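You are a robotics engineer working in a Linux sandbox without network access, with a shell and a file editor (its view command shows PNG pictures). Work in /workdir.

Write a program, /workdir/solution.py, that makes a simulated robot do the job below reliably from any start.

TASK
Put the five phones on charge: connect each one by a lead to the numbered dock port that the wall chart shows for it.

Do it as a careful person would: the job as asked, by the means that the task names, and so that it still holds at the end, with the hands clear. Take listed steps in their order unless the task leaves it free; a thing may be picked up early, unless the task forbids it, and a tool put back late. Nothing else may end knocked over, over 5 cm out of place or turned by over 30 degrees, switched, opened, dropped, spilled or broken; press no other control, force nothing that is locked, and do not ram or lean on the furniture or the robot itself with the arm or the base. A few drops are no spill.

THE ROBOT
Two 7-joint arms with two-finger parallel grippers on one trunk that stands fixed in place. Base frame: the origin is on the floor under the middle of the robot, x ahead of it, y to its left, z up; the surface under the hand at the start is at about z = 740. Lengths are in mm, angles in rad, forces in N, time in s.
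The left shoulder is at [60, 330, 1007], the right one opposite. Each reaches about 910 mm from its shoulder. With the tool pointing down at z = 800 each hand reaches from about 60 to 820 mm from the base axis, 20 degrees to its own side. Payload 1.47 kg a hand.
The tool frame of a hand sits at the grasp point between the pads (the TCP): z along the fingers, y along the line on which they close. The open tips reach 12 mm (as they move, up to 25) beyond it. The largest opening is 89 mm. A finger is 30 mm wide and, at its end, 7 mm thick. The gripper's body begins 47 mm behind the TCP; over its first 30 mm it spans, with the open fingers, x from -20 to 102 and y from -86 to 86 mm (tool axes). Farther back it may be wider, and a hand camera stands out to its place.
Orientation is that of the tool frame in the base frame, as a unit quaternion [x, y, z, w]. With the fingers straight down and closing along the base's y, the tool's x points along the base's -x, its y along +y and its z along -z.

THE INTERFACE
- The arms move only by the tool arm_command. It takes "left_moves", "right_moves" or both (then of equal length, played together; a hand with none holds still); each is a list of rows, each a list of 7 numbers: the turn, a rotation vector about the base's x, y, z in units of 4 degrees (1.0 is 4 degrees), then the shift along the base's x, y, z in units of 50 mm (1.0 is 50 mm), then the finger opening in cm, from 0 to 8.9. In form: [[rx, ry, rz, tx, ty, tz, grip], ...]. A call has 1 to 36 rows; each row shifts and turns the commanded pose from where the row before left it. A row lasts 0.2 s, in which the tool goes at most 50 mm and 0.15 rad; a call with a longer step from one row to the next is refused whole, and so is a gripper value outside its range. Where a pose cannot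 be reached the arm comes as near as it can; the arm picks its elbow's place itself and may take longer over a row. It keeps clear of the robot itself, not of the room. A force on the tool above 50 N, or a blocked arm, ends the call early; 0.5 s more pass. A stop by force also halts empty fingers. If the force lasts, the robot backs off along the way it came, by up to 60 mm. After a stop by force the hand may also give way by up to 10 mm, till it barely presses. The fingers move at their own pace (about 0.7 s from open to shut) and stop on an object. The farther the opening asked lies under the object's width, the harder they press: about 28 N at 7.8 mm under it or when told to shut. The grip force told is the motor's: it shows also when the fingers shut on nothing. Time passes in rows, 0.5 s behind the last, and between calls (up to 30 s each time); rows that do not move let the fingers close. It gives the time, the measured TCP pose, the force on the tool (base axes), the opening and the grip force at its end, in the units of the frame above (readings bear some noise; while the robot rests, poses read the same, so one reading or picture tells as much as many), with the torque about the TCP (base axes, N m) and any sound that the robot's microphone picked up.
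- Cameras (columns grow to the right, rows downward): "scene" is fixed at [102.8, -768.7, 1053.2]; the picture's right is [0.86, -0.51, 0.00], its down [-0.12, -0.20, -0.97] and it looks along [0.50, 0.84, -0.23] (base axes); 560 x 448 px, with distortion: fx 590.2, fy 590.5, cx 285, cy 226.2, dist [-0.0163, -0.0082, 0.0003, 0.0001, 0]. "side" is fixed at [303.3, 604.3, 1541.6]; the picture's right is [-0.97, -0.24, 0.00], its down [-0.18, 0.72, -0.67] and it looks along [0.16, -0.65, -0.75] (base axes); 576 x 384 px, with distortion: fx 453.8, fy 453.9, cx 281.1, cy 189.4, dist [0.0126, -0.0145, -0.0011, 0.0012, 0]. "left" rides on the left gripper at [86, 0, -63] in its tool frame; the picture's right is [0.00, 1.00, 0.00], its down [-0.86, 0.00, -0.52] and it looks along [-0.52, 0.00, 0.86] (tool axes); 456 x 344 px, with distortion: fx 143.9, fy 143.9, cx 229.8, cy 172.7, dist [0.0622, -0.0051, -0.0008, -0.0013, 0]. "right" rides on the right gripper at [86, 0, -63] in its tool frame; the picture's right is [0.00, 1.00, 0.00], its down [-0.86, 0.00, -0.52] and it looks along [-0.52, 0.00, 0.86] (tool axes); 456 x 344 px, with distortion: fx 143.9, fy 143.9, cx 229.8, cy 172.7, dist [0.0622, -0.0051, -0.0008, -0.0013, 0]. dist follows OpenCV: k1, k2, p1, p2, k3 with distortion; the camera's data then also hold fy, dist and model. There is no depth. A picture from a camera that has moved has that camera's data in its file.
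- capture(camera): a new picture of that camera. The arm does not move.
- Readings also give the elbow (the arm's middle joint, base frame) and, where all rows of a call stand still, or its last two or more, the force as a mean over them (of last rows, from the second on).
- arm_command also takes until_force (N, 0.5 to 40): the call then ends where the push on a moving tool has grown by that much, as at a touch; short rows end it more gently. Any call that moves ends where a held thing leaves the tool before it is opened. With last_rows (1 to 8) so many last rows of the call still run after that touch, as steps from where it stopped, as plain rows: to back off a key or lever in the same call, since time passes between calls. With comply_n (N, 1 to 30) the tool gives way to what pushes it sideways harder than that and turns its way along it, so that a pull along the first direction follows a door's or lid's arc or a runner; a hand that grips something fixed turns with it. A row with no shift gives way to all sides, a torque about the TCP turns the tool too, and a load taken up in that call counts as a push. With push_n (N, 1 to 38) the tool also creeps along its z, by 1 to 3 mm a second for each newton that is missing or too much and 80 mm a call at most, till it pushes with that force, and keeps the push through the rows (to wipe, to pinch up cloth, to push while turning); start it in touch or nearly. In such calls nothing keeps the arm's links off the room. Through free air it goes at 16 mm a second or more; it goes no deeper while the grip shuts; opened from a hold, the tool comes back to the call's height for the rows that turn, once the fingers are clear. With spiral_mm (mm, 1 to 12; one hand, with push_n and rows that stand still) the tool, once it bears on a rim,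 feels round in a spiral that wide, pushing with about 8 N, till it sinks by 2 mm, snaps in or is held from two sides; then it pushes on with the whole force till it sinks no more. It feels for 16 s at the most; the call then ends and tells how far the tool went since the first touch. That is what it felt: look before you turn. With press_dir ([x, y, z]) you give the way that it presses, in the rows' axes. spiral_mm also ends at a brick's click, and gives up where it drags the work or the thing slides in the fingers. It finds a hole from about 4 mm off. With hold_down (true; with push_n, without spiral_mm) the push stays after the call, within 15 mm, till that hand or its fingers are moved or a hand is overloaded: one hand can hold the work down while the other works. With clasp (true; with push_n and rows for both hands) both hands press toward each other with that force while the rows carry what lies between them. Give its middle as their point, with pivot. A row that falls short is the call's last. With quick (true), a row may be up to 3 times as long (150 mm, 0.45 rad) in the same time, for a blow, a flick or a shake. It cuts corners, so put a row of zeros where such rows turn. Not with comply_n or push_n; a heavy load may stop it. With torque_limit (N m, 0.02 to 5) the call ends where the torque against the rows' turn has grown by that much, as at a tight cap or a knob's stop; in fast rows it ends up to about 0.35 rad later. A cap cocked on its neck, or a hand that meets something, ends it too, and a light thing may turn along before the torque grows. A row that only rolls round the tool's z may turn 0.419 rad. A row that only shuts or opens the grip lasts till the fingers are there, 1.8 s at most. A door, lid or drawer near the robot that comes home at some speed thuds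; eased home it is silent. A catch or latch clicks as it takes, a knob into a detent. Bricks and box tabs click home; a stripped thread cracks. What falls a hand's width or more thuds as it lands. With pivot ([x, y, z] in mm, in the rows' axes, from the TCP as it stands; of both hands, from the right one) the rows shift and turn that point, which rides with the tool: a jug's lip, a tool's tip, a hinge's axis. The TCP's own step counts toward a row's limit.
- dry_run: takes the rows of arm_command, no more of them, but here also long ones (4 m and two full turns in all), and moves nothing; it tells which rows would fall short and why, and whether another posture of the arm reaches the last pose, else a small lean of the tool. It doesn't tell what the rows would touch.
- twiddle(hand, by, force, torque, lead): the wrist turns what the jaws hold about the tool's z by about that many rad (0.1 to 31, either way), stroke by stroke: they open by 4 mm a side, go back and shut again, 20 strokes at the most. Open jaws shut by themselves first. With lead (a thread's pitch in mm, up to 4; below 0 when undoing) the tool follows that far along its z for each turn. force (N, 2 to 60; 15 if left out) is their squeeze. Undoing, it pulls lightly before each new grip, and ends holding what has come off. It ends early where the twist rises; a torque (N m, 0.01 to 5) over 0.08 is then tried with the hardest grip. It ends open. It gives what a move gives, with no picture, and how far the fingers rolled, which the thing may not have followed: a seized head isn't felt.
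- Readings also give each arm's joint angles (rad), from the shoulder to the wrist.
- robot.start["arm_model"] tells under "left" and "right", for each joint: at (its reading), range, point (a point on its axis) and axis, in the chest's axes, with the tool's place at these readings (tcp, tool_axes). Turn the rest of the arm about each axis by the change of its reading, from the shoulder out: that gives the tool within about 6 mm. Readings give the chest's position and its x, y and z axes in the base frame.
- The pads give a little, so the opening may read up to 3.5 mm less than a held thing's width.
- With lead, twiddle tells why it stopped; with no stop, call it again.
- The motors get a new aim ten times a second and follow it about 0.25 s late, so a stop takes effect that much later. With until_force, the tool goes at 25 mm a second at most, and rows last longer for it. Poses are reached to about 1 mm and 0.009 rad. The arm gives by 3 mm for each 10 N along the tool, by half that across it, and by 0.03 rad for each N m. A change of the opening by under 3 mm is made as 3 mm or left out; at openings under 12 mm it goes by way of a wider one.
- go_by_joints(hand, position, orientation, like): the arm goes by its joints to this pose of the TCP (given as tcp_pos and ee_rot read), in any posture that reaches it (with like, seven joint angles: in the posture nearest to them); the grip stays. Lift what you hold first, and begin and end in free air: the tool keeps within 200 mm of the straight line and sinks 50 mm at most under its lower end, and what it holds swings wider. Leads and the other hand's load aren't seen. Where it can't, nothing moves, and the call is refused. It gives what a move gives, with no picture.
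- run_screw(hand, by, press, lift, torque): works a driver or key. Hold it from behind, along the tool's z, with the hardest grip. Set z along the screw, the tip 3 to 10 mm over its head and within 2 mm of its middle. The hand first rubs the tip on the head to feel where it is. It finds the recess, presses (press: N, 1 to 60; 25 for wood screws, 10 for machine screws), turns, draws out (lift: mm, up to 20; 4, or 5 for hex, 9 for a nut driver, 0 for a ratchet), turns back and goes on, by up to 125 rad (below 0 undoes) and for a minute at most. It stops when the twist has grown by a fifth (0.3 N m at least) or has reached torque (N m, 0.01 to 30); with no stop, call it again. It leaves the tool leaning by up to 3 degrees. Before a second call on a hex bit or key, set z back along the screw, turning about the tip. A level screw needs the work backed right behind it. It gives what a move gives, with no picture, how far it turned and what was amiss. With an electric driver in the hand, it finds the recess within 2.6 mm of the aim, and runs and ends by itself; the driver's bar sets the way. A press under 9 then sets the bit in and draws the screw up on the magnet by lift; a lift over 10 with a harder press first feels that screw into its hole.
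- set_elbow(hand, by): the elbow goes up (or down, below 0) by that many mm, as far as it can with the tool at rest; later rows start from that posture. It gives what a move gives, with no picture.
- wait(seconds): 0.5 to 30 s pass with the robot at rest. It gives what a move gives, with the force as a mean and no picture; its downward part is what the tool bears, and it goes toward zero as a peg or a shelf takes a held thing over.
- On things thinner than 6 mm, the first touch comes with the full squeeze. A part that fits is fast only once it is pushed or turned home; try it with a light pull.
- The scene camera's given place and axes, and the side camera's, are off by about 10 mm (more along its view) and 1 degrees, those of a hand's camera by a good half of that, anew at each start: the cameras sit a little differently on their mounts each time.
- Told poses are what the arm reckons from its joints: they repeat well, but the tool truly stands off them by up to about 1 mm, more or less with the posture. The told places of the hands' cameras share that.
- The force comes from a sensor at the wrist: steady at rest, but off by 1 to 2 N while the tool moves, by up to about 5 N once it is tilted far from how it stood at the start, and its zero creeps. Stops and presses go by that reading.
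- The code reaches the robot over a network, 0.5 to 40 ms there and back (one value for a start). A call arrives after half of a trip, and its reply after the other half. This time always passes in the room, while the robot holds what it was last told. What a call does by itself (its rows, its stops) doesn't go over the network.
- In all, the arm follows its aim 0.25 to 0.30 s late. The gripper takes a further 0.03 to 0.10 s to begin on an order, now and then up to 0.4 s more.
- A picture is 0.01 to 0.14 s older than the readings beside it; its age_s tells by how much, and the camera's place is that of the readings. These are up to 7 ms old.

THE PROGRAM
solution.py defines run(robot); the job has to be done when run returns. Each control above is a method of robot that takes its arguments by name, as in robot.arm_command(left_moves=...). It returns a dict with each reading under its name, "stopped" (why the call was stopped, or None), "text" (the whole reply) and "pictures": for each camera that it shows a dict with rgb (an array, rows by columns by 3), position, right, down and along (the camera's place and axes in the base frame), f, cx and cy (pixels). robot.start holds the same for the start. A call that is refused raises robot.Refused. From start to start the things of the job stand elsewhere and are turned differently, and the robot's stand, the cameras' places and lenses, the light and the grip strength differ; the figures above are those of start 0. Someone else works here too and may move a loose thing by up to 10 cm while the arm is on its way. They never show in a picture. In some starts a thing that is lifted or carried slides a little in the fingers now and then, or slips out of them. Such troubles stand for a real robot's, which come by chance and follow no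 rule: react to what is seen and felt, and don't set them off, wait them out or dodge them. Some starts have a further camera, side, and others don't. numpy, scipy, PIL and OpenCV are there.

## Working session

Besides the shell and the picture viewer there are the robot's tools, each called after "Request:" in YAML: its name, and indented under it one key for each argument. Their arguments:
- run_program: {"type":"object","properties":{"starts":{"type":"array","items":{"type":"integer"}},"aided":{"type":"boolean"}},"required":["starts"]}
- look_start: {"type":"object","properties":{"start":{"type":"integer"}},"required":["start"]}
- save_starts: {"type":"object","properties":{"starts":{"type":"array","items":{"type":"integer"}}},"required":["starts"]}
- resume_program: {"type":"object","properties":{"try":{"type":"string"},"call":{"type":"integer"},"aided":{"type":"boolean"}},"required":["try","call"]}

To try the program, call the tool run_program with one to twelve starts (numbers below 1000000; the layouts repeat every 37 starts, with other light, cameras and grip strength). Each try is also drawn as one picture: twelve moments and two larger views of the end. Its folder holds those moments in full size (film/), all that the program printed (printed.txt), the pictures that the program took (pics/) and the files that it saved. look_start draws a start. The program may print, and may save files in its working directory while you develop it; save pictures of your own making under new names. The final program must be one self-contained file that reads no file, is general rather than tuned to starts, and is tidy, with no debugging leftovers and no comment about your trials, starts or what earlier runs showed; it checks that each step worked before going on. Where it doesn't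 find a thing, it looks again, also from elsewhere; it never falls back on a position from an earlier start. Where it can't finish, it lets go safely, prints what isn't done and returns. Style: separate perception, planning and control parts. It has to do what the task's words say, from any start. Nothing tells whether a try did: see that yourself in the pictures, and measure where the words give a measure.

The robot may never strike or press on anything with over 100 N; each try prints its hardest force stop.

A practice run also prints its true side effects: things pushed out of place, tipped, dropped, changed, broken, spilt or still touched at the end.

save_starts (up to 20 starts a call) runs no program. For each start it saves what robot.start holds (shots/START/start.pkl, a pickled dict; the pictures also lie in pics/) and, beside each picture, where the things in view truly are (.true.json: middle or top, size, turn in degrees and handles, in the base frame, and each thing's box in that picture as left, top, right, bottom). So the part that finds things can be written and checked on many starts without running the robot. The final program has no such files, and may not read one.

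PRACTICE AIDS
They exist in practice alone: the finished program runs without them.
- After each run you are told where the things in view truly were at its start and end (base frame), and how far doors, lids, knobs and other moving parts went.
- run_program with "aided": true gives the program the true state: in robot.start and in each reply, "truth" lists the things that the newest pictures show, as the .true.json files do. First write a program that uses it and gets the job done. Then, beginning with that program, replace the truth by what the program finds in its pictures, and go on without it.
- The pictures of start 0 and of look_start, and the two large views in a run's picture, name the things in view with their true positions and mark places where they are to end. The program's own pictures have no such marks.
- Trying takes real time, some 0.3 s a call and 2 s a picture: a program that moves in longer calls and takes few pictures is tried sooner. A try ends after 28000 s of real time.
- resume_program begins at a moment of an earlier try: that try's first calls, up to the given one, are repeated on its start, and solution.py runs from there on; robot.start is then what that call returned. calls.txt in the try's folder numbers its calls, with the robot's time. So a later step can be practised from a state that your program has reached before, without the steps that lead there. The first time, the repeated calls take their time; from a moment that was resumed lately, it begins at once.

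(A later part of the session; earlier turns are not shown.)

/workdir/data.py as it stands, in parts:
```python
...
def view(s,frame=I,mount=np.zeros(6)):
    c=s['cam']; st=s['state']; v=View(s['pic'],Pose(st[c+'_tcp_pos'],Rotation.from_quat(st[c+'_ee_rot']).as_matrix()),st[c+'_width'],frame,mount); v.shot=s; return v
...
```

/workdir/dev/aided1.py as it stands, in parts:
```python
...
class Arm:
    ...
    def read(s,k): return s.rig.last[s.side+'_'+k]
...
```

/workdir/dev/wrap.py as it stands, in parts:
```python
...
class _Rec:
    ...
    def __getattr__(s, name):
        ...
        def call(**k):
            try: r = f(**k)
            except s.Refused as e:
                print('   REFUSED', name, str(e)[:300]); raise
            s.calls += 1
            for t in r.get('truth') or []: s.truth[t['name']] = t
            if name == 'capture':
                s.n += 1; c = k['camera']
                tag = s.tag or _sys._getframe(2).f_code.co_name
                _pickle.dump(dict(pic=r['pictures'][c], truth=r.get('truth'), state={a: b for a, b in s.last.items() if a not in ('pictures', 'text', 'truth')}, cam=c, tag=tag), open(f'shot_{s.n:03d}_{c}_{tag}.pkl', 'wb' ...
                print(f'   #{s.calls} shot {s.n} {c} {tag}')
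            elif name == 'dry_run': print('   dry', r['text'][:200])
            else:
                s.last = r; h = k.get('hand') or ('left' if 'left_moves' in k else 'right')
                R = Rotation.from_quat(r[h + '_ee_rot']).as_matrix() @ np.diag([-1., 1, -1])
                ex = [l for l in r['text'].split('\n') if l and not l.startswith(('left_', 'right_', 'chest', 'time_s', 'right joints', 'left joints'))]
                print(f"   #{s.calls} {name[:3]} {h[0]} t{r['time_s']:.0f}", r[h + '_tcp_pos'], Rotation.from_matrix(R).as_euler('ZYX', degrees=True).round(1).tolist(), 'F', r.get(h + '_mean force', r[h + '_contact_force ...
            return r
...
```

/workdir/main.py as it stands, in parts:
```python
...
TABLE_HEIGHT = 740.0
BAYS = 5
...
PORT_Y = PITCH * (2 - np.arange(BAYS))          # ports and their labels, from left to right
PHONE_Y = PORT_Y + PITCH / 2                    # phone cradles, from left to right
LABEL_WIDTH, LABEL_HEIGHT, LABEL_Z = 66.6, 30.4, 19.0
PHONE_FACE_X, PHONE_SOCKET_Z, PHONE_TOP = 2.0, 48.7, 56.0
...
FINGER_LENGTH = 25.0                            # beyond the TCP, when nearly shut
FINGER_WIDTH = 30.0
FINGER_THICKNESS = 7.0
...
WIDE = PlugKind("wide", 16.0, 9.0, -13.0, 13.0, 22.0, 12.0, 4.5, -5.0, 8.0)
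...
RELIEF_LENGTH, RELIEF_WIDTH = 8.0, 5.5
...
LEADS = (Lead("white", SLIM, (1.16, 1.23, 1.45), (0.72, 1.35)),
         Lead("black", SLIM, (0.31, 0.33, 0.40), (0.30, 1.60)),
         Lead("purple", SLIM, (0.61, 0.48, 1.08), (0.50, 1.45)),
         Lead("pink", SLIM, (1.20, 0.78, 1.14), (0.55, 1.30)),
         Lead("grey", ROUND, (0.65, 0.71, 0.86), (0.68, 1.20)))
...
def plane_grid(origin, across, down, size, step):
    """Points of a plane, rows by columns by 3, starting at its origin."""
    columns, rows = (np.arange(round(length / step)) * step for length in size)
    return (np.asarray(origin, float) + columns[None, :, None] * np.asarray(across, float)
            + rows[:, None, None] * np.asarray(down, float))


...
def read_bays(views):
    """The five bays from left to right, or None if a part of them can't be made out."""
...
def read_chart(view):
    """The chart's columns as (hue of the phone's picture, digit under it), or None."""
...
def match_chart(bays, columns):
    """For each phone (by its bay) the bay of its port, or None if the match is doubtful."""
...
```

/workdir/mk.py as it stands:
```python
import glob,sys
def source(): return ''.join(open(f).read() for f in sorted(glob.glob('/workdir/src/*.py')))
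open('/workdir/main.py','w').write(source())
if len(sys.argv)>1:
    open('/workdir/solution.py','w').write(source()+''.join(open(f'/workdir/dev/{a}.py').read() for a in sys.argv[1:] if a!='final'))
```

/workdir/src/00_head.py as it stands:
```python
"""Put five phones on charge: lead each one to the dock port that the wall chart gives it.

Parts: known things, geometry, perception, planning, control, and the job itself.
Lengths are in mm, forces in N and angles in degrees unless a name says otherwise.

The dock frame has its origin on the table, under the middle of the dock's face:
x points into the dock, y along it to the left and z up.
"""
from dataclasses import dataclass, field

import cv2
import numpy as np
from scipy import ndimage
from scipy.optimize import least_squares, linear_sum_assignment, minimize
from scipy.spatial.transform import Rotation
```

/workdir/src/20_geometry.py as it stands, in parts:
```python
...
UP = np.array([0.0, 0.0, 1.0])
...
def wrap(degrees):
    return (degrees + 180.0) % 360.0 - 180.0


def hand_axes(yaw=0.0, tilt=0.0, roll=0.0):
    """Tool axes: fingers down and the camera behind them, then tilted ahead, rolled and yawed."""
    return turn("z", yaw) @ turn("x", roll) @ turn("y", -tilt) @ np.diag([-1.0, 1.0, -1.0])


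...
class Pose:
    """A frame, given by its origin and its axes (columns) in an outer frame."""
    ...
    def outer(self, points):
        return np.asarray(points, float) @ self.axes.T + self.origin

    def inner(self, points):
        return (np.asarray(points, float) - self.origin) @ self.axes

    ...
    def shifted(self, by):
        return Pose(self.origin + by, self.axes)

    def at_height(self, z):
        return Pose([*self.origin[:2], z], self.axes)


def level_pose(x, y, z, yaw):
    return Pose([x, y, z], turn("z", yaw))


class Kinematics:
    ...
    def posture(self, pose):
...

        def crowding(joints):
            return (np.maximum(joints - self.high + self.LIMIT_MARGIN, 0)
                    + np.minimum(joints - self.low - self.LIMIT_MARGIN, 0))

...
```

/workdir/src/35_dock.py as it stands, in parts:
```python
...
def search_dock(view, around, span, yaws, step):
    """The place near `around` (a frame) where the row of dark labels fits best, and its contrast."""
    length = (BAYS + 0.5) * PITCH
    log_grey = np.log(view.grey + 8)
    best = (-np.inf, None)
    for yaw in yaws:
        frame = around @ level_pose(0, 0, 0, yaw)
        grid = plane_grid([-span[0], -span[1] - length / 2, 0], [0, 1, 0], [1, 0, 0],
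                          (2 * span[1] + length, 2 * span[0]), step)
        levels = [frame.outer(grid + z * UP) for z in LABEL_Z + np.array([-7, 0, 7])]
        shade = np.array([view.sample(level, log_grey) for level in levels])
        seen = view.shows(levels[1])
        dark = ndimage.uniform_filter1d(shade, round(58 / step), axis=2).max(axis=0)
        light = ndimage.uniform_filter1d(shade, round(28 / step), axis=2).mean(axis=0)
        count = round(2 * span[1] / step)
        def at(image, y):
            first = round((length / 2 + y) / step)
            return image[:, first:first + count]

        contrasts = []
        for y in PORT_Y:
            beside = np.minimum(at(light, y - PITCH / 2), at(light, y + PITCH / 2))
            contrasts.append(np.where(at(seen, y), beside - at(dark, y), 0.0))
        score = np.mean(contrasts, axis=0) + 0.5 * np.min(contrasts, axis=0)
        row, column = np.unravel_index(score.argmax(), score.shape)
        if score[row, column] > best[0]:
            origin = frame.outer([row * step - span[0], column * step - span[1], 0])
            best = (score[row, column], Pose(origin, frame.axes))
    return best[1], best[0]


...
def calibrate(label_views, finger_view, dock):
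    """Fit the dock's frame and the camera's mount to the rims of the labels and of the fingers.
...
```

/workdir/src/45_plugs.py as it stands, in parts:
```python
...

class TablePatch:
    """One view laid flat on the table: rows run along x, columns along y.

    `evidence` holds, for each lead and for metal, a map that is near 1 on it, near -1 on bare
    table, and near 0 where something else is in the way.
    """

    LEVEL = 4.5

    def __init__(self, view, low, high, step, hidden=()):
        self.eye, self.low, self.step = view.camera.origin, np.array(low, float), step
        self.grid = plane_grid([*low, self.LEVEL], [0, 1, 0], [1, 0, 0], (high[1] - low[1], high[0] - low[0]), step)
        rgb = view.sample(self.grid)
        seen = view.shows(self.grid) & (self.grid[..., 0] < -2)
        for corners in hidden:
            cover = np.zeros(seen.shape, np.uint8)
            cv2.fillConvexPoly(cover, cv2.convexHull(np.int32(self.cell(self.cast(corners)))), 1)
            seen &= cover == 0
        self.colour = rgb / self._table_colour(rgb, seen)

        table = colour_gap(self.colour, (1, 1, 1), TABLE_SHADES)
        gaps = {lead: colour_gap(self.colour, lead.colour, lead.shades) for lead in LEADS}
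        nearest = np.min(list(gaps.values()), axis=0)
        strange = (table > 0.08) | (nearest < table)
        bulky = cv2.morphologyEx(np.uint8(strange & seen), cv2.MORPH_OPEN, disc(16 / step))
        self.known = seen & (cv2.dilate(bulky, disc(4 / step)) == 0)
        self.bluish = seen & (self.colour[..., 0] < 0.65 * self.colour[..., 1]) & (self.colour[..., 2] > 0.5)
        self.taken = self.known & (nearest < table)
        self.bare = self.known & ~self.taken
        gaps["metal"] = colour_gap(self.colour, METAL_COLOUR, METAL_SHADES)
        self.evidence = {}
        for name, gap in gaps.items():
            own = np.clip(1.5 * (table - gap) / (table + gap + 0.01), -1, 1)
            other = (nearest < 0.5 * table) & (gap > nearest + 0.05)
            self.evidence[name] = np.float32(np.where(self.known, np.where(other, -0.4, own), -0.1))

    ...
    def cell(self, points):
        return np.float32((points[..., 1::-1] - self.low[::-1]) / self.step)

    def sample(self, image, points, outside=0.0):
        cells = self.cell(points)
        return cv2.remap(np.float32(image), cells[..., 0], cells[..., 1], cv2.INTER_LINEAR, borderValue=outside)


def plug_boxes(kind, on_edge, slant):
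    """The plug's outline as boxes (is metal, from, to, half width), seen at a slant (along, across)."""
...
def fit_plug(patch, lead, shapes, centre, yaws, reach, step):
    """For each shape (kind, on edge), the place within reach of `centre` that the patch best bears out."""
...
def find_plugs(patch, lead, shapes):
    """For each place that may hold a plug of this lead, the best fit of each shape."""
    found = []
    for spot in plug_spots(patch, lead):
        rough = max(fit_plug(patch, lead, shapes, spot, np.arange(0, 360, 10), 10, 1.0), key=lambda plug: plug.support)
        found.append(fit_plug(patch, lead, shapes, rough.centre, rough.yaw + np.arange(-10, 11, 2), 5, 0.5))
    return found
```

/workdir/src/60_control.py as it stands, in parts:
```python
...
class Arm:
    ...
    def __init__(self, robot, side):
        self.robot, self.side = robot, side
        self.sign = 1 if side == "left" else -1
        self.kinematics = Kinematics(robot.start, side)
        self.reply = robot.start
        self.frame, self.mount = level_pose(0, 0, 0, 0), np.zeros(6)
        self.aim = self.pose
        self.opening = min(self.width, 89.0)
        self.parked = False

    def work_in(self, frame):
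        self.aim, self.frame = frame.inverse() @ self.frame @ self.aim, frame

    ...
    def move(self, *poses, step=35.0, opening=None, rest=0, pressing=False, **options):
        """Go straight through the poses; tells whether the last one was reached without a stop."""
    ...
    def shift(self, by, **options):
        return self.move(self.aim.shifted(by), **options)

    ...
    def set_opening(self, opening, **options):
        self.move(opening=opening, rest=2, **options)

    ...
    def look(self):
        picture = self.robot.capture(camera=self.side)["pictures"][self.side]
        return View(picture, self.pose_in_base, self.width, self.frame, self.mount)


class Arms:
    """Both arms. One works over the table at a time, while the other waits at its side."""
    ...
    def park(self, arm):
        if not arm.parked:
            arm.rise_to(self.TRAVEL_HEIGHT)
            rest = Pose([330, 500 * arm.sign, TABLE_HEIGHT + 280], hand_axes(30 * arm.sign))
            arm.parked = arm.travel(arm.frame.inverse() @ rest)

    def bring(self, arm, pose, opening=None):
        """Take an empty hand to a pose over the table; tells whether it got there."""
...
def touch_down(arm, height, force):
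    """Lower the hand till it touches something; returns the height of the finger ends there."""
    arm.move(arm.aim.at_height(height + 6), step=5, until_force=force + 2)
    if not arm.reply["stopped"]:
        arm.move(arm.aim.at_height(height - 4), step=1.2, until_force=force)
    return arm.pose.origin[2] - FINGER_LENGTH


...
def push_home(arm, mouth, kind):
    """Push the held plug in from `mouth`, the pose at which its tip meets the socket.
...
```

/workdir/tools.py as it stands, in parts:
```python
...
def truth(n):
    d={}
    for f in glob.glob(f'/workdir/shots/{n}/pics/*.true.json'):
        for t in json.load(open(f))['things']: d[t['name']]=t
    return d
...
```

```bash
cd /workdir; python - <<'E'
p='/workdir/src/60_control.py'; s=open(p).read()
s=s.replace("self.frame, self.mount = level_pose(0, 0, 0, 0), np.zeros(6)","self.frame, self.mount = level_pose(0, 0, TABLE_HEIGHT, 0), np.zeros(6)")
open(p,'w').write(s)

p='/workdir/src/35_dock.py'; s=open(p).read()
s=s.replace('''"""The place near `around` (a frame) where the row of dark labels fits best, and its contrast."""''','''"""The frame near `around` in which the row of dark labels fits best, and their least contrast."""''')
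s=s.replace("best = (-np.inf, None)\n    for yaw in yaws:\n        frame = around","best = (-np.inf, None, 0.0)\n    for yaw in yaws:\n        frame = around")
s=s.replace('''        score = np.mean(contrasts, axis=0) + 0.5 * np.min(contrasts, axis=0)
''','''        least = np.min(contrasts, axis=0)
        score = np.mean(contrasts, axis=0) + 0.5 * least
''')
s=s.replace('''Pose(origin, frame.axes))
    return best[1], best[0]''','''Pose(origin, frame.axes), float(least[row, column]))
    return best[1:]''')
open(p,'w').write(s)

p='/workdir/src/45_plugs.py'; s=open(p).read()
s=s.replace('''        self.taken = self.known & (nearest < table)
        self.bare = self.known & ~self.taken
''','''        self.taken = without_specks(self.known & (nearest < table), 40 / step ** 2)
''')
s=s.replace('''class TablePatch:''','''def without_specks(mask, least):
    parts, _ = ndimage.label(mask, np.ones((3, 3)))
    return mask & (np.bincount(parts.ravel())[parts] >= least)


def box_corners(low, high):
    return np.stack(np.meshgrid(*zip(low, high)), axis=-1).reshape(-1, 3)


class TablePatch:''')
s=s.replace('''    def sample(self, image, points, outside=0.0):
''','''    def clutter(self, plug):
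        """What else lies on the table, or above it, besides this plug."""
        own = np.zeros(self.taken.shape, np.uint8)
        eye = plug.pose.inner(self.eye)
        for _, start, end, half in plug_boxes(plug.kind, plug.on_edge, eye[:2] / eye[2]):
            corners = plug.pose.outer(box_corners([start - 2.5, -half - 2.5, 0], [end + 2.5, half + 2.5, 0]))
            cv2.fillConvexPoly(own, cv2.convexHull(np.int32(self.cell(corners).round())), 1)
        return self.taken & (own == 0)

    def sample(self, image, points, outside=0.0):
''')
s+='''

def joined_plug_corners(kind, socket):
    """The corners of the room that a plug takes up in its socket."""
    back = kind.travel - kind.tip + kind.rear - RELIEF_LENGTH
    half = np.array([0, kind.width / 2 + 3, kind.height / 2 + 2])
    return box_corners(socket - half + [back, 0, 0], socket + half)


def locate_ends(patches, lead, kinds, ruled_out):
    """The likeliest places of a lead's loose plugs, by kind. A plug that doesn't show is left out."""
    options = {kind: [(0.0, None)] for kind in kinds}
    for patch in patches:
        for fits in find_plugs(patch, lead, [(kind, False) for kind in kinds]):
            for plug in fits:
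                slant = np.linalg.norm(plug.centre[:2] - patch.eye[:2]) / patch.eye[2]
                if plug.fit > 0.22 and all(np.linalg.norm(plug.centre - spot) > 10 for spot in ruled_out):
                    options[plug.kind].append((plug.support * plug.fit / (1 + slant ** 2), plug))

    def worth(choice):
        plugs = [plug for _, plug in choice if plug is not None]
        apart = len(plugs) < 2 or np.linalg.norm(plugs[0].centre - plugs[1].centre) > 9
        return sum(value for value, _ in choice) if apart else -1.0

    return {plug.kind: plug for _, plug in max(product(*options.values()), key=worth) if plug is not None}


def measure_plug(patch, expected):
    """The plug near its expected place, from a close view, or None if it isn't there."""
    lead, kind = expected.lead, expected.kind
    shapes = [(kind, False)] + [(kind, True)] * (kind.width != kind.height)
    rough = fit_plug(patch, lead, shapes[:1], expected.centre, np.arange(0, 360, 6), 14, 1.0)[0]
    fits = fit_plug(patch, lead, shapes, rough.centre, rough.yaw + np.arange(-6, 6.1, 1), 4, 0.25)
    plug = max(fits, key=lambda fit: fit.support)
    return plug if plug.fit > 0.3 else None
'''
open(p,'w').write(s)
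p='/workdir/src/00_head.py'; s=open(p).read()
s=s.replace("from dataclasses import dataclass, field\n","from dataclasses import dataclass, field, replace\nfrom itertools import product\n")
open(p,'w').write(s)
E
cat > src/50_plan.py <<'E'

# ======================================================================================
# Planning
# ======================================================================================

FINGER_GAP = 3.2            # between each open finger and the plug


@dataclass(eq=False)
class Task:
    """One plug and the socket that it has to go into."""
    lead: Lead
    kind: PlugKind
    socket: np.ndarray
    socket_name: str
    plug: Plug = None
    crowding: float = 0.0
    joined: bool = False
    setbacks: int = 0

    def __str__(self):
        return f"{self.lead.name} lead's {self.kind.name} plug into {self.socket_name}"


def plan_tasks(bays, port_of, plugs):
    """Give each phone the nearest lead that fits its socket, and make a task of each plug."""
    cost = np.zeros((BAYS, BAYS))
    for (row, lead), (column, bay) in product(enumerate(LEADS), enumerate(bays)):
        ys = [plug.centre[1] for plug in plugs if plug.lead is lead]
        cost[row, column] = (1e6 * abs(bay.socket_width - lead.phone_plug.tip_width)
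                             + ((np.mean(ys) - PHONE_Y[column]) ** 2 if ys else 0.0))
    tasks = []
    for lead, bay in zip(LEADS, linear_sum_assignment(cost)[1]):
        phone = np.array([PHONE_FACE_X, PHONE_Y[bay], PHONE_SOCKET_Z])
        port = np.array([0.0, PORT_Y[port_of[bay]], LABEL_Z])
        tasks += [Task(lead, lead.phone_plug, phone, f"phone {bay + 1} from the left"),
                  Task(lead, WIDE, port, f"port {port_of[bay] + 1}")]
    return tasks


def finger_zone(plug):
    """Points of the table that have to be clear for the fingers to take only this plug."""
    half = plug.width / 2 + FINGER_GAP + FINGER_THICKNESS + 1
    start = plug.kind.grip - FINGER_WIDTH / 2 - 2
    return plug.pose.outer(plane_grid([start, -half, 0], [0, 1, 0], [1, 0, 0], (2 * half + 1, FINGER_WIDTH + 5), 1.0))


def crowding(patch, plug):
    """How much of other things lies in the fingers' way (mm^2)."""
    return float(patch.sample(patch.clutter(plug), finger_zone(plug)).sum())


def cord_lane(task):
    """Where the cord will roughly run once the task's plug is in its socket."""
    x = np.arange(-20.0, -201.0, -10.0)
    drag = np.interp(-x, [40, 110, 200], [0.0, 0.2, 0.6])
    return np.c_[x, task.socket[1] + drag * (task.plug.centre[1] - task.socket[1])]


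def covering(task, tasks):
    """How badly the task's cord will cover other loose plugs: 1 for each that it runs over."""
    lane = cord_lane(task)
    gaps = [np.linalg.norm(lane - other.plug.centre[:2], axis=1).min()
            for other in tasks if other is not task and other.plug is not None]
    return float(np.interp(gaps, [15, 35], [1, 0]).sum())


def next_task(tasks):
    """The task whose plug lies free and whose cord will be least in the way of the rest."""
    def cost(task):
        phone_end_loose = task.kind is WIDE and any(
            other.lead is task.lead and other is not task and not other.joined for other in tasks)
        return (3.0 * phone_end_loose + 1.5 * (task.crowding > 15) + covering(task, tasks) + 0.7 * task.setbacks
                + abs(task.plug.centre[1] - task.socket[1]) / 500)

    return min((task for task in tasks if task.plug is not None), key=cost, default=None)


def grasp_pose(plug, flip=0.0):
    """The hand round a plug, with the finger ends on the table. A flip of 180 has it facing back."""
    return Pose(plug.pose.outer([plug.kind.grip, 0, FINGER_LENGTH]), hand_axes(plug.yaw + flip))


def mouth_pose(task, grip_height):
    """The hand with the plug's tip just at its socket; it took the plug at a TCP height."""
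    kind = task.kind
    return Pose(task.socket + [kind.grip - kind.tip, 0, grip_height - kind.height / 2], hand_axes())


def free_place(patch, task, tasks):
    """The plug as it should be laid down: nearby, facing the dock and clear of other things."""
    plug = task.plug
    room = cv2.distanceTransform(np.uint8(patch.known & ~patch.clutter(plug)), cv2.DIST_L2, 5) * patch.step
    best = (np.inf, plug)
    for x, dy in product(np.arange(-150, -54, 8), np.arange(-72, 73, 4)):
        place = replace(plug, centre=np.array([x, plug.centre[1] + dy, 0]), yaw=0.0, on_edge=False)
        clear = patch.sample(room, finger_zone(place)[::3, ::3])
        cost = (np.interp(clear, [0, 10], [1, 0]).mean() * 10 - min(clear.min(), 12) / 6
                + np.linalg.norm(place.centre - plug.centre) / 60 + abs(place.centre[1] - task.socket[1]) / 150)
        best = min(best, (cost, place), key=lambda option: option[0])
    return best[1]
E
cat > src/70_job.py <<'E'

# ======================================================================================
# The job
# ======================================================================================

class GiveUp(Exception):
    """The job can't be carried on."""


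class Job:
    DOCK_LOOKS = ((420, 60, 190), (340, 0, 230), (500, 160, 210), (460, -60, 170))
    LABEL_LOOKS = ((-110, 70, 135, 0, 30), (-45, 170, 95, 0, 22), (-55, 20, 90, 30, 22),
                   (-55, 110, 90, -30, 22), (-70, 90, 120, 0, 0))
    CHART_LOOKS = ((70, 20, 345, 55), (30, 60, 330, 60), (80, 90, 380, 50))
    SURVEY_Y = (215, 75, -65, -205)
    MOST_STEPS = 45

    def __init__(self, robot):
        self.arms = Arms(robot)
        self.tasks = []
        self.ruled_out = []

    # ---- getting to know the bench

    def find_dock(self):
        arm = self.arms.left
        for x, y, z in self.DOCK_LOOKS:
            self.arms.bring(arm, Pose([x, y, z], hand_axes(0, 35)), opening=24)
            dock, _ = search_dock(arm.look(), level_pose(x + 130, 0, 0, 0), (150, 240), np.arange(-12, 13, 3), 3.0)
            for _ in range(3):
                self.arms.bring(arm, dock @ Pose([-125, 0, 165], hand_axes(0, 35)))
                before, (dock, contrast) = dock, search_dock(arm.look(), dock, (40, 130), np.arange(-4, 5), 2.0)
                print("dock", dock.origin, contrast)
                if contrast > 0.3 and np.linalg.norm(dock.origin - before.origin) < 50:
                    return arm.frame @ dock
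        raise GiveUp("the dock wasn't found")

    def calibrate_arm(self, arm):
        """Tie the arm and its camera to the dock. Returns the views of the labels."""
        for spread in (0, 25, -25):
            views = []
            for x, y, z, yaw, tilt in self.LABEL_LOOKS + ((-95, 100, 85, 0, -25),):
                pose = Pose([x - abs(spread) / 2, arm.sign * y + spread, z], hand_axes(arm.sign * yaw, tilt))
                arm.move(pose, rest=1) if views else self.arms.bring(arm, pose, opening=24)
                views.append(arm.look())
            frame, mount, misfit = calibrate(views[:-1], views[-1], arm.frame)
            print("cal", frame.origin, mount, misfit)
            if misfit < 0.45:
                arm.work_in(frame)
                arm.mount = mount
                return [view.place(frame, mount) for view in views[:-1]]
        raise GiveUp(f"the {arm.side} camera couldn't be tied to the dock")

    def read_assignment(self, label_views):
        """The bays, and for each phone the bay of its port."""
        arm = self.arms.right
        for x, y, z, tilt in self.CHART_LOOKS:
            self.arms.bring(arm, Pose([x, -y, z], hand_axes(0, tilt)))
            bays, columns = read_bays(label_views), read_chart(arm.look())
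            port_of = bays and columns and match_chart(bays, columns)
            print("chart", port_of, bays and [(round(b.hue), round(b.socket_width, 1)) for b in bays])
            if port_of:
                return bays, port_of
        raise GiveUp("the chart couldn't be matched to the dock")

    def lay_flat(self, view, low, high, step):
        hidden = [joined_plug_corners(task.kind, task.socket) for task in self.tasks if task.joined]
        return TablePatch(view, low, high, step, hidden)

    def survey(self, ys):
        """Look the table over from above these places along the dock."""
        patches = []
        busy = self.arms.right if self.arms.left.parked else self.arms.left
        for y in sorted(ys, key=lambda y: (y * busy.sign < 0, abs(y - busy.aim.origin[1]))):
            arm = self.arms.left if y > 0 else self.arms.right
            if self.arms.bring(arm, Pose([-40, y, 135], hand_axes(0, -15))):
                patches.append(self.lay_flat(arm.look(), (-280, y - 150), (0, y + 150), 0.8))
        return patches

    def locate_plugs(self, patches):
        for lead in LEADS:
            loose = [task for task in self.tasks if task.lead is lead and not task.joined]
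            found = locate_ends(patches, lead, [task.kind for task in loose], self.ruled_out) if loose else {}
            for task in loose:
                task.plug = found.get(task.kind)
                if task.plug is not None:
                    nearest = min(patches, key=lambda patch: abs(patch.eye[1] - task.plug.centre[1]))
                    task.crowding = crowding(nearest, task.plug)

    def prepare(self):
        dock = self.find_dock()
        label_views = []
        for arm in self.arms:
            arm.work_in(dock)
            label_views += self.calibrate_arm(arm)
            dock = arm.frame
        bays, port_of = self.read_assignment(label_views)
        patches = self.survey(self.SURVEY_Y)
        plugs = [plug for lead in LEADS
                 for plug in locate_ends(patches, lead, [WIDE, lead.phone_plug], ()).values()]
        self.tasks = plan_tasks(bays, port_of, plugs)
        self.locate_plugs(patches)

    # ---- handling one plug

    def best_arm(self, poses):
        """The arm that reaches all the poses most easily, or None."""
        rooms = {arm: min(arm.room(pose) for pose in poses) for arm in self.arms}
        middle = np.mean([pose.origin[1] for pose in poses])
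        arm = max(rooms, key=lambda arm: min(rooms[arm], 0.3) + arm.sign * middle / 2000)
        return arm if rooms[arm] > 0.03 else None

    def inspect(self, arm, task, flip):
        """Look straight down at the plug and measure it anew. Returns the patch, or None."""
        grasp = grasp_pose(task.plug, flip)
        over = Pose(grasp.outer([-60, 0, 0]), grasp.axes).at_height(110)
        if not self.arms.bring(arm, over, opening=task.plug.width + 2 * FINGER_GAP):
            return None
        centre = task.plug.centre[:2]
        patch = self.lay_flat(arm.look(), centre - 110, centre + 110, 0.5)
        task.plug = measure_plug(patch, task.plug)
        if task.plug is None:
            return None
        task.crowding = crowding(patch, task.plug)
        return patch

    def grip(self, arm, plug, flip):
        """Shut the fingers on the plug. Returns how far above the table they found a rest."""
        grasp = grasp_pose(plug, flip)
        arm.move(grasp.at_height(95), opening=plug.width + 2 * FINGER_GAP, rest=1)
        rest = touch_down(arm, FINGER_LENGTH, 3.0)
        arm.shift(0.7 * UP)
        arm.set_opening(0)
        return rest

    def release(self, arm, plug):
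        arm.set_opening(max(arm.width, plug.width) + 2 * FINGER_GAP)
        arm.move(arm.aim.shifted([-1.5, 0, 0]), arm.aim.shifted([-1.5, 0, 0]).at_height(110), step=15)

    def relay(self, arm, plug, place, flip):
        """Slide the held plug to another place on the table and let go of it."""
        height = arm.aim.origin[2]
        goal = grasp_pose(place, flip)
        arm.move(arm.aim.shifted(4 * UP), goal.at_height(height + 4), step=6, until_force=8)
        touch_down(arm, FINGER_LENGTH, 2.5)
        self.release(arm, plug)

    def insert(self, arm, task):
        """Carry the held plug to its socket and push it home. Tells whether it went in."""
        mouth = mouth_pose(task, arm.pose.origin[2])
        near = mouth.shifted([-14, 0, 0])
        lifted = arm.aim.at_height(88)
        if not arm.move(lifted, mouth.shifted([-30, 0, 0]).at_height(88), near, step=12, rest=1):
            return False
        DEV("pre", arm, task)
        for dy, dz in ((0, 0), (1.4, 0), (-1.4, 0), (0, 1.4), (0, -1.4), (2.8, 0), (-2.8, 0)):
            if arm.width < task.kind.width - 4:
                return False
            if push_home(arm, mouth.shifted([0, dy, dz]), task.kind):
                print("SEATED", task, (dy, dz), arm.pose.origin - mouth.origin)
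                return True
        arm.move(near, step=5)
        return False

    def work_on(self, task):
        plug = task.plug
        arm = self.best_arm([grasp_pose(plug), mouth_pose(task, FINGER_LENGTH)])
        direct = arm is not None
        flip = 0.0
        if not direct:
            straight = replace(plug, yaw=0.0)
            for flip in (0.0, 180.0):
                arm = self.best_arm([grasp_pose(plug, flip), grasp_pose(straight, flip)])
                if arm is not None:
                    break
            else:
                task.setbacks += 3
                return
        patch = self.inspect(arm, task, flip)
        DEV("inspect", arm, task, patch)
        if patch is None:
            self.ruled_out.append(plug.centre)
            task.setbacks += 1
            return
        plug = task.plug
        rest = self.grip(arm, plug, flip)
        print("GRIP", task, "rest", round(rest, 1), "width", arm.width, "crowding", round(task.crowding))
        DEV("grip", arm, task)
        task.setbacks += 1
        if arm.width < 3:
            self.release(arm, plug)
        elif (direct and not plug.on_edge and task.crowding < 15 and rest < 2.0
              and abs(arm.width - task.kind.width) < 1.8):
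            task.joined = self.insert(arm, task)
            if task.joined:
                self.release(arm, plug)
                task.plug, self.ruled_out = None, []
            elif arm.width > 3:
                place = replace(plug, centre=np.array([-70, task.socket[1], 0]), yaw=0.0)
                arm.move(grasp_pose(place).at_height(arm.aim.origin[2]), step=10)
                touch_down(arm, FINGER_LENGTH, 2.5)
                self.release(arm, plug)
            else:
                self.release(arm, plug)
        else:
            place = free_place(patch, task, self.tasks)
            print("RELAY", task, plug.centre, "to", place.centre)
            self.relay(arm, plug, place, flip)

    def connect_all(self):
        for _ in range(self.MOST_STEPS):
            DEV("state", self)
            task = next_task(self.tasks)
            if task is None:
                return
            print("TASK", task)
            self.work_on(task)
            self.locate_plugs(self.survey(self.SURVEY_Y))


def DEV(*a):
    pass


def run(robot):
    job = Job(robot)
    try:
        job.prepare()
        job.connect_all()
    except GiveUp as reason:
        print(f"Stopped: {reason}.")
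    for arm in job.arms:
        job.arms.park(arm)
    for task in job.tasks:
        if not task.joined:
            print(f"Not done: {task}.")
E
cat > dev/dbg.py <<'E'

np.set_printoptions(suppress=True, linewidth=200, precision=1)
def _true(arm, task):
    t = arm.robot.truth.get(f'{task.kind.name} {task.lead.name} plug')
    return t and (arm.frame.inner(t['centre']), float(wrap(t['yaw'] + 90)), t['tilt'], t['foot_top_z'])
def DEV(what, *a):
    if what == 'state':
        job = a[0]; arm = job.arms.left; out = []
        for t in job.tasks:
            tr = _true(arm, t); n = t.lead.name[:2] + t.kind.name[0].upper()
            if t.joined: continue
            if t.plug is None: out.append(f'{n} ?{tr and tr[0]}'); continue
            bad = tr and (np.linalg.norm(tr[0][:2] - t.plug.centre[:2]) > 5 or abs(wrap(tr[1] - t.plug.yaw)) > 12)
            out.append(f'{n} {t.plug.centre[0]:.0f},{t.plug.centre[1]:.0f},{t.plug.yaw:.0f} c{t.crowding:.0f}' + (f' WRONG{tr[:2]}' if bad else ''))
        print('STATE', ' | '.join(out))
    elif what == 'inspect':
        arm, t, patch = a; tr = _true(arm, t); p = t.plug
        print('INSPECT', p and (p.centre[:2], round(p.yaw), p.on_edge, round(p.fit, 2), round(t.crowding)), 'err', p and tr and (p.pose.inner(tr[0])[:2], round(wrap(tr[1] - p.yaw)), tr[3]))
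    elif what in ('grip', 'pre'):
        arm, t = a; arm.robot.tag = what; arm.look(); arm.robot.tag = ''; tr = _true(arm, t)
        if tr: print('HELD', what, arm.pose.inner(tr[0]), tr[1:])
E
sed -i 's/tag = s.tag or _sys._getframe(2).f_code.co_name/tag = s.tag or _sys._getframe(2).f_code.co_name/' dev/wrap.py
python mk.py dbg wrap; python -c "import solution"
```

```text
(no output)
```

Request:
run_program:
  starts: [0,3,11,18]
  aided: true

```text
start 0: the program ran to its end; ended at 826 s after 605 calls; force stops 0; side effects: none; picture: runs/012_start0/film.png
truly, at the start (base frame, mm): white charging lead middle [311.0, 241.0, 743.0]; wide white plug middle [423.0, 270.0, 744.0], turned -85.0 degrees; slim white plug middle [426.0, 218.0, 744.0], turned -97.0 degrees; black charging lead middle [311.0, 187.0, 743.0]; wide black plug middle [427.0, 170.0, 744.0], turned -106.0 degrees; slim black plug middle [407.0, 120.0, 744.0], turned -110.0 degrees; purple charging lead middle [302.0, 41.0, 742.0]; wide purple plug middle [419.0, 25.0, 744.0], turned -111.0 degrees; slim purple plug middle [399.0, -26.0, 744.0], turned -111.0 degrees; pink charging lead middle [334.0, -109.0, 742.0]; wide pink plug middle [447.0, -76.0, 744.0], turned -87.0 degrees; slim pink plug middle [450.0, -130.0, 744.0], turned -87.0 degrees; grey charging lead middle [267.0, -177.0, 742.0]; wide grey plug middle [383.0, -153.0, 744.0], turned -91.0 degrees; round grey plug middle [385.0, -207.0, 744.0], turned -91.0 degrees; yellow cased phone middle [560.0, -167.0, 789.0], turned -90.0 degrees
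truly, at the end (base frame, mm): white charging lead middle [398.0, 151.0, 771.0]; wide white plug middle [484.0, 94.0, 760.0], turned -92.0 degrees; slim white plug middle [487.0, 249.0, 789.0], turned -91.0 degrees; black charging lead middle [395.0, 66.0, 755.0]; wide black plug middle [429.0, -86.0, 746.0], turned -126.0 degrees; slim black plug middle [488.0, 146.0, 789.0], turned -91.0 degrees; purple charging lead middle [397.0, 111.0, 754.0]; wide purple plug middle [484.0, 197.0, 760.0], turned -90.0 degrees; slim purple plug middle [485.0, 47.0, 785.0], turned -107.0 degrees; pink charging lead middle [376.0, -148.0, 748.0]; wide pink plug middle [484.0, -219.0, 760.0], turned -90.0 degrees; slim pink plug middle [456.0, -63.0, 744.0], turned -70.0 degrees; grey charging lead middle [382.0, -107.0, 753.0]; wide grey plug middle [484.0, -11.0, 760.0], turned -89.0 degrees; round grey plug middle [491.0, -167.0, 789.0], turned -90.0 degrees; swab tube middle [262.0, 483.0, 780.0], turned -90.0 degrees

start 3: the program ran to its end; ended at 1545 s after 1172 calls; force stops 0; side effects: none; picture: runs/012_start3/film.png
truly, at the start (base frame, mm): white charging lead middle [298.0, 220.0, 743.0]; wide white plug middle [378.0, 293.0, 744.0], turned -66.0 degrees; slim white plug middle [421.0, 251.0, 744.0], turned -69.0 degrees; black charging lead middle [287.0, 164.0, 743.0]; wide black plug middle [403.0, 143.0, 744.0], turned -109.0 degrees; slim black plug middle [382.0, 95.0, 744.0], turned -116.0 degrees; purple charging lead middle [334.0, -29.0, 742.0]; wide purple plug middle [440.0, 23.0, 744.0], turned -77.0 degrees; slim purple plug middle [451.0, -30.0, 744.0], turned -77.0 degrees; pink charging lead middle [330.0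, -132.0, 742.0]; wide pink plug middle [434.0, -76.0, 744.0], turned -75.0 degrees; slim pink plug middle [448.0, -128.0, 744.0], turned -75.0 degrees; grey charging lead middle [321.0, -250.0, 742.0]; wide grey plug middle [420.0, -187.0, 744.0], turned -71.0 degrees; round grey plug middle [442.0, -237.0, 744.0], turned -71.0 degrees; yellow cased phone middle [560.0, -167.0, 789.0], turned -90.0 degrees
truly, at the end (base frame, mm): white charging lead middle [395.0, 172.0, 760.0]; wide white plug middle [484.0, 93.0, 760.0], turned -91.0 degrees; slim white plug middle [487.0, 249.0, 789.0], turned -89.0 degrees; black charging lead middle [354.0, -54.0, 746.0]; wide black plug middle [479.0, -113.0, 755.0], turned -97.0 degrees; slim black plug middle [411.0, 17.0, 746.0], turned -48.0 degrees; purple charging lead middle [401.0, 112.0, 760.0]; wide purple plug middle [484.0, 197.0, 759.0], turned -90.0 degrees; slim purple plug middle [486.0, 47.0, 788.0], turned -108.0 degrees; pink charging lead middle [333.0, -137.0, 745.0]; wide pink plug middle [428.0, -208.0, 744.0], turned -113.0 degrees; slim pink plug middle [434.0, -69.0, 745.0], turned -57.0 degrees; grey charging lead middle [377.0, -166.0, 750.0]; wide grey plug middle [474.0, -141.0, 744.0], turned -107.0 degrees; round grey plug middle [491.0, -168.0, 789.0], turned -88.0 degrees; swab tube middle [262.0, 483.0, 780.0], turned -90.0 degrees

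start 11: the program ran to its end; ended at 1761 s after 1293 calls; force stops 0; side effects: none; picture: runs/012_start11/film.png
truly, at the start (base frame, mm): white charging lead middle [265.0, 270.0, 742.0]; wide white plug middle [385.0, 271.0, 744.0], turned -108.0 degrees; slim white plug middle [368.0, 220.0, 744.0], turned -108.0 degrees; black charging lead middle [317.0, 95.0, 742.0]; wide black plug middle [426.0, 138.0, 744.0], turned -82.0 degrees; slim black plug middle [435.0, 85.0, 744.0], turned -82.0 degrees; purple charging lead middle [322.0, 20.0, 742.0]; wide purple plug middle [439.0, 31.0, 744.0], turned -98.0 degrees; slim purple plug middle [431.0, -23.0, 744.0], turned -98.0 degrees; pink charging lead middle [333.0, -140.0, 742.0]; wide pink plug middle [430.0, -74.0, 744.0], turned -69.0 degrees; slim pink plug middle [450.0, -124.0, 744.0], turned -69.0 degrees; grey charging lead middle [319.0, -271.0, 742.0]; wide grey plug middle [425.0, -219.0, 744.0], turned -77.0 degrees; round grey plug middle [441.0, -271.0, 744.0], turned -77.0 degrees; blue cased phone middle [582.0, 249.0, 789.0], turned -90.0 degrees
truly, at the end (base frame, mm): white charging lead middle [396.0, 172.0, 759.0]; wide white plug middle [484.0, 93.0, 760.0], turned -90.0 degrees; slim white plug middle [487.0, 249.0, 789.0], turned -90.0 degrees; black charging lead middle [371.0, -38.0, 747.0]; wide black plug middle [483.0, -116.0, 760.0], turned -86.0 degrees; slim black plug middle [392.0, 129.0, 750.0], turned -128.0 degrees; purple charging lead middle [402.0, 113.0, 757.0]; wide purple plug middle [484.0, 197.0, 760.0], turned -90.0 degrees; slim purple plug middle [487.0, 44.0, 788.0], turned -98.0 degrees; pink charging lead middle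 [366.0, -74.0, 761.0]; wide pink plug middle [459.0, -28.0, 744.0], turned -85.0 degrees; slim pink plug middle [484.0, -64.0, 797.0], turned -86.0 degrees; grey charging lead middle [377.0, -85.0, 759.0]; wide grey plug middle [483.0, -10.0, 759.0], turned -94.0 degrees; round grey plug middle [491.0, -167.0, 789.0], turned -90.0 degrees; dust brush middle [262.0, 430.0, 784.0], turned -90.0 degrees

start 18: the program ran to its end; ended at 1583 s after 1147 calls; force stops 2, the hardest at 50 N; side effects: none; picture: runs/012_start18/film.png
truly, at the start (base frame, mm): white charging lead middle [307.0, 263.0, 742.0]; wide white plug middle [427.0, 262.0, 744.0], turned -112.0 degrees; slim white plug middle [408.0, 211.0, 744.0], turned -112.0 degrees; black charging lead middle [308.0, 97.0, 742.0]; wide black plug middle [422.0, 126.0, 744.0], turned -89.0 degrees; slim black plug middle [423.0, 72.0, 744.0], turned -89.0 degrees; purple charging lead middle [321.0, -4.0, 742.0]; wide purple plug middle [435.0, 26.0, 744.0], turned -89.0 degrees; slim purple plug middle [436.0, -28.0, 744.0], turned -89.0 degrees; pink charging lead middle [294.0, -145.0, 742.0]; wide pink plug middle [399.0, -90.0, 744.0], turned -76.0 degrees; slim pink plug middle [412.0, -142.0, 744.0], turned -76.0 degrees; grey charging lead middle [301.0, -233.0, 742.0]; wide grey plug middle [412.0, -192.0, 744.0], turned -83.0 degrees; round grey plug middle [422.0, -245.0, 744.0], turned -83.0 degrees; blue cased phone middle [582.0, 249.0, 789.0], turned -90.0 degrees
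truly, at the end (base frame, mm): white charging lead middle [400.0, 137.0, 765.0]; wide white plug middle [484.0, 93.0, 760.0], turned -89.0 degrees; slim white plug middle [487.0, 248.0, 789.0], turned -88.0 degrees; black charging lead middle [414.0, 33.0, 756.0]; wide black plug middle [483.0, -114.0, 759.0], turned -94.0 degrees; slim black plug middle [484.0, 148.0, 785.0], turned -100.0 degrees; purple charging lead middle [361.0, 61.0, 743.0]; wide purple plug middle [431.0, -6.0, 744.0], turned -162.0 degrees; slim purple plug middle [455.0, 0.0, 747.0], turned -97.0 degrees; pink charging lead middle [383.0, -109.0, 747.0]; wide pink plug middle [439.0, -216.0, 744.0], turned -114.0 degrees; slim pink plug middle [487.0, -63.0, 787.0], turned -86.0 degrees; grey charging lead middle [412.0, -135.0, 752.0]; wide grey plug middle [483.0, -12.0, 759.0], turned -87.0 degrees; round grey plug middle [434.0, -179.0, 749.0], turned 17.0 degrees; swab tube middle [262.0, 483.0, 780.0], turned -90.0 degrees
```

```bash
cd /workdir; tail -qn1 runs/012_*/log.txt; grep -v "^   #" runs/012_start0/log.txt | cut -c1-260 | head -90
```

```text
REAL 855 cpu 27
REAL 1702 cpu 50
REAL 1879 cpu 59
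REAL 1559 cpu 65
dock [506. -15.   0.] 0.7358055114746094
cal [498.1 -11.3 739.3] [ 5.9 -1.1 -3.  -0.4  0.6  0. ] 0.1606167927384326
cal [496.6 -10.8 739. ] [-2.  -1.8 -1.6  0.8  0.3  0. ] 0.16774265468121305
chart [1, 3, 0, 4, 2] [(222, 9.0), (1, 9.2), (26, 9.8), (136, 8.5), (48, 4.1)]
STATE whS -73,228,-8 c0 | whW -77,280,6 c0 | blS -93,133,-20 c0 | blW -73,181,-16 c0 | puS -99,-14,-22 c0 | puW -80,36,-22 c0 | piS -48,-119,2 c0 | piW -51,-65,2 c0 | grR -114,-196,0 c0 | grW -117,-142,0 c108
TASK black lead's slim plug into phone 2 from the left
INSPECT (array([-91.5, 131.3]), -20, False, 0.8, 0) err (array([ 0. , -0.3]), 0, [740.0, 748.0])
GRIP black lead's slim plug into phone 2 from the left rest 0.8 width 12.4 crowding 0
HELD grip [-4.5  0.4 22.3] (-20.0, 90, [740.0, 748.0])
HELD pre [-4.3  0.6 21.9] (-1.0, 90, [785.0, 793.0])
SEATED black lead's slim plug into phone 2 from the left (1.4, 0) [6.  0.7 2.5]
STATE whS -73,226,4 c0 | whW -77,281,6 c0 | blW -70,183,-24 c0 | puS -99,-14,-22 c0 | puW -80,36,-22 c0 | piS -48,-119,2 c0 | piW -51,-65,2 c0 | grR -114,-196,0 c0 | grW -117,-142,0 c107
TASK white lead's slim plug into phone 1 from the left
INSPECT (array([-73. , 226.3]), 5, False, 0.94, 0) err (array([ 0. , -0.3]), 0, [740.0, 748.0])
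GRIP white lead's slim plug into phone 1 from the left rest 0.6 width 12.4 crowding 0
HELD grip [-4.9  0.5 21.9] (5.0, 90, [740.0, 748.0])
HELD pre [-4.5  0.6 21.4] (0.0, 89, [785.0, 793.0])
SEATED white lead's slim plug into phone 1 from the left (0, 0) [5.6 0.1 1.1]
STATE whW -74,283,-6 c15 | blW -68,185,-34 c0 | puS -100,-14,-22 c0 | puW -80,36,-22 c0 | piS -48,-119,2 c0 | piW -51,-65,2 c0 | grR -114,-196,0 c0 | grW -117,-141,0 c118
TASK white lead's wide plug into port 2
INSPECT (array([-73.6, 283.5]), -7, False, 0.96, 0) err (array([0.4, 0.7]), 0, [740.0, 749.0])
GRIP white lead's wide plug into port 2 rest 0.3 width 16.1 crowding 0
HELD grip [-5.7  0.4 20.9] (-6.0, 90, [740.0, 749.0])
HELD pre [-5.8 -0.1 22. ] (0.0, 93, [752.0, 764.0])
SEATED white lead's wide plug into port 2 (0, 0) [6.5 0.4 0.7]
STATE blW -42,190,-10 c0 | puS -100,-14,-22 c0 | puW -80,36,-22 c0 | piS -48,-119,2 c0 | piW -51,-65,2 c0 | grR -113,-196,0 c0 | grW -117,-141,0 c117
TASK grey lead's round plug into phone 5 from the left
INSPECT (array([-112.9, -196.1]), -1, False, 0.57, 0) err (array([0.6, 0.3]), 0, [740.0, 749.0])
GRIP grey lead's round plug into phone 5 from the left rest 1.1 width 9.2 crowding 0
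HELD grip [-8.7  0.  20.5] (0.0, 90, [740.0, 749.0])
HELD pre [-9.4 -0.3 21. ] (0.0, 90, [784.0, 794.0])
SEATED grey lead's round plug into phone 5 from the left (0, 0) [13.8 -0.7  3.2]
STATE blW -42,190,-10 c0 | puS -99,-15,-22 c0 | puW -80,35,-22 c0 | piS -48,-119,2 c0 | piW -51,-65,2 c0 | grW -115,-139,-10 c105
TASK purple lead's slim plug into phone 3 from the left
INSPECT (array([-98.6, -14.9]), -21, False, 0.8, 0) err (array([-0.4, -0.3]), 0, [740.0, 748.0])
GRIP purple lead's slim plug into phone 3 from the left rest 0.6 width 12.4 crowding 0
HELD grip [-4.6  0.6 21.9] (-21.0, 90, [740.0, 748.0])
HELD pre [-4.9  0.1 22.7] (0.0, 92, [784.0, 793.0])
SEATED purple lead's slim plug into phone 3 from the left (0, 0) [6.6 0.7 1.4]
STATE blW -42,190,-10 c0 | puW -54,39,-42 c142 | piS -48,-119,2 c0 | piW -51,-65,2 c0 | grW -115,-139,-10 c96
TASK pink lead's slim plug into phone 4 from the left
INSPECT (array([ -47.6, -119.2]), 3, False, 0.88, 0) err (array([0.6, 0.2]), 0, [740.0, 748.0])
GRIP pink lead's slim plug into phone 4 from the left rest 1.2 width 12.4 crowding 0
HELD grip [-4.8  0.2 21.9] (3.0, 90, [740.0, 748.0])
HELD pre [-5.2 -0.4 21.7] (1.0, 90, [785.0, 793.0])
SEATED pink lead's slim plug into phone 4 from the left (0, 0) [ 7.5 -0.5  0.9]
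STATE blW -42,190,-10 c0 | puW -54,39,-42 c147 | piW -48,-62,-20 c68 | grW -115,-139,-10 c0
TASK grey lead's wide plug into port 3
INSPECT (array([-113.4, -139.9]), -11, False, 0.77, 0) err (array([1.3, 0.3]), 0, [740.0, 749.0])
GRIP grey lead's wide plug into port 3 rest 1.2 width 16.1 crowding 0
HELD grip [-4.9 -0.3 21.3] (-11.0, 90, [740.0, 749.0])
HELD pre [-5.4 -0.1 21.7] (0.0, 90, [755.0, 764.0])
SEATED grey lead's wide plug into port 3 (0, 0) [ 9.1 -0.1  0.7]
STATE blW -42,190,-10 c0 | puW -55,38,-42 c146 | piW -47,-62,-20 c88
TASK black lead's wide plug into port 4
INSPECT (array([-40.8, 190.4]), -10, False, 0.8, 0) err (array([ 0.1, -0.2]), 0, [740.0, 749.0])
GRIP black lead's wide plug into port 4 rest 0.8 width 16.1 crowding 0
HELD grip [-4.6  0.5 20.2] (-10.0, 90, [740.0, 749.0])
HELD pre [-4.7  0.1 19.9] (0.0, 90, [755.0, 764.0])
SEATED black lead's wide plug into port 4 (0, 0) [8.6 0.3 0.4]
STATE puW -55,39,-42 c148 | piW -46,-61,-24 c127
TASK pink lead's wide plug into port 5
INSPECT (array([-45.8, -61.7]), -24, False, 0.91, 103) err (array([1. , 0.1]), -1, [740.0, 749.0])
GRIP pink lead's wide plug into port 5 rest 45.1 width 0.0 crowding 103
HELD grip [-5.9 -0.5 64.6] (-25.0, 90, [740.0, 749.0])
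STATE puW -55,38,-42 c140 | piW -47,-61,-26 c128
TASK purple lead's wide plug into port 1
INSPECT (array([-53.6,  38.5]), -42, False, 0.83, 115) err (array([ 0.4, -0. ]), -1, [740.0, 749.0])
GRIP purple lead's wide plug into port 1 rest 29.2 width 0.0 crowding 115
HELD grip [-8.6  2.8 49.9] (-43.0, 90, [740.0, 749.0])
STATE puW -47,38,-46 c127 | piW -47,-61,-26 c137
TASK pink lead's wide plug into port 5
INSPECT (array([-45.5, -61.6]), -26, False, 0.9, 168) err (array([ 0.8, -0.1]), 1, [740.0, 749.0])
GRIP pink lead's wide plug into port 5 rest 44.7 width 0.0 crowding 168
HELD grip [-5.4 -1.1 65.8] (-25.0, 90, [740.0, 749.0])
STATE puW -48,39,-46 c126 | piW -47,-61,-26 c136
TASK purple lead's wide plug into port 1
INSPECT (array([-46.4,  38.1]), -46, False, 0.82, 98) err (array([0. , 0.2]), 0, [740.0, 749.0])
GRIP purple lead's wide plug into port 1 rest 38.4 width 0.0 crowding 98
HELD grip [-5.   0.4 59.7] (-46.0, 90, [740.0, 749.0])
STATE puW -47,39,-46 c145 | piW -47,-61,-24 c139
TASK pink lead's wide plug into port 5
INSPECT (array([-45.6, -61.6]), -26, False, 0.88, 169) err (array([ 0.9, -0. ]), 1, [740.0, 749.0])
GRIP pink lead's wide plug into port 5 rest 14.9 width 0.0 crowding 169
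HELD grip [-6.4  1.2 36.2] (-28.0, 90, [740.0, 749.0])
STATE puW -47,39,-46 c150 | piW -43,-58,-30 c145
TASK purple lead's wide plug into port 1
INSPECT (array([-46.5,  38.6]), -46, False, 0.8, 119) err (array([ 0.5, -0.1]), 0, [740.0, 749.0])
GRIP purple lead's wide plug into port 1 rest 29.4 width 0.0 crowding 119
HELD grip [-5.3  0.1 50.6] (-46.0, 90, [740.0, 749.0])
```

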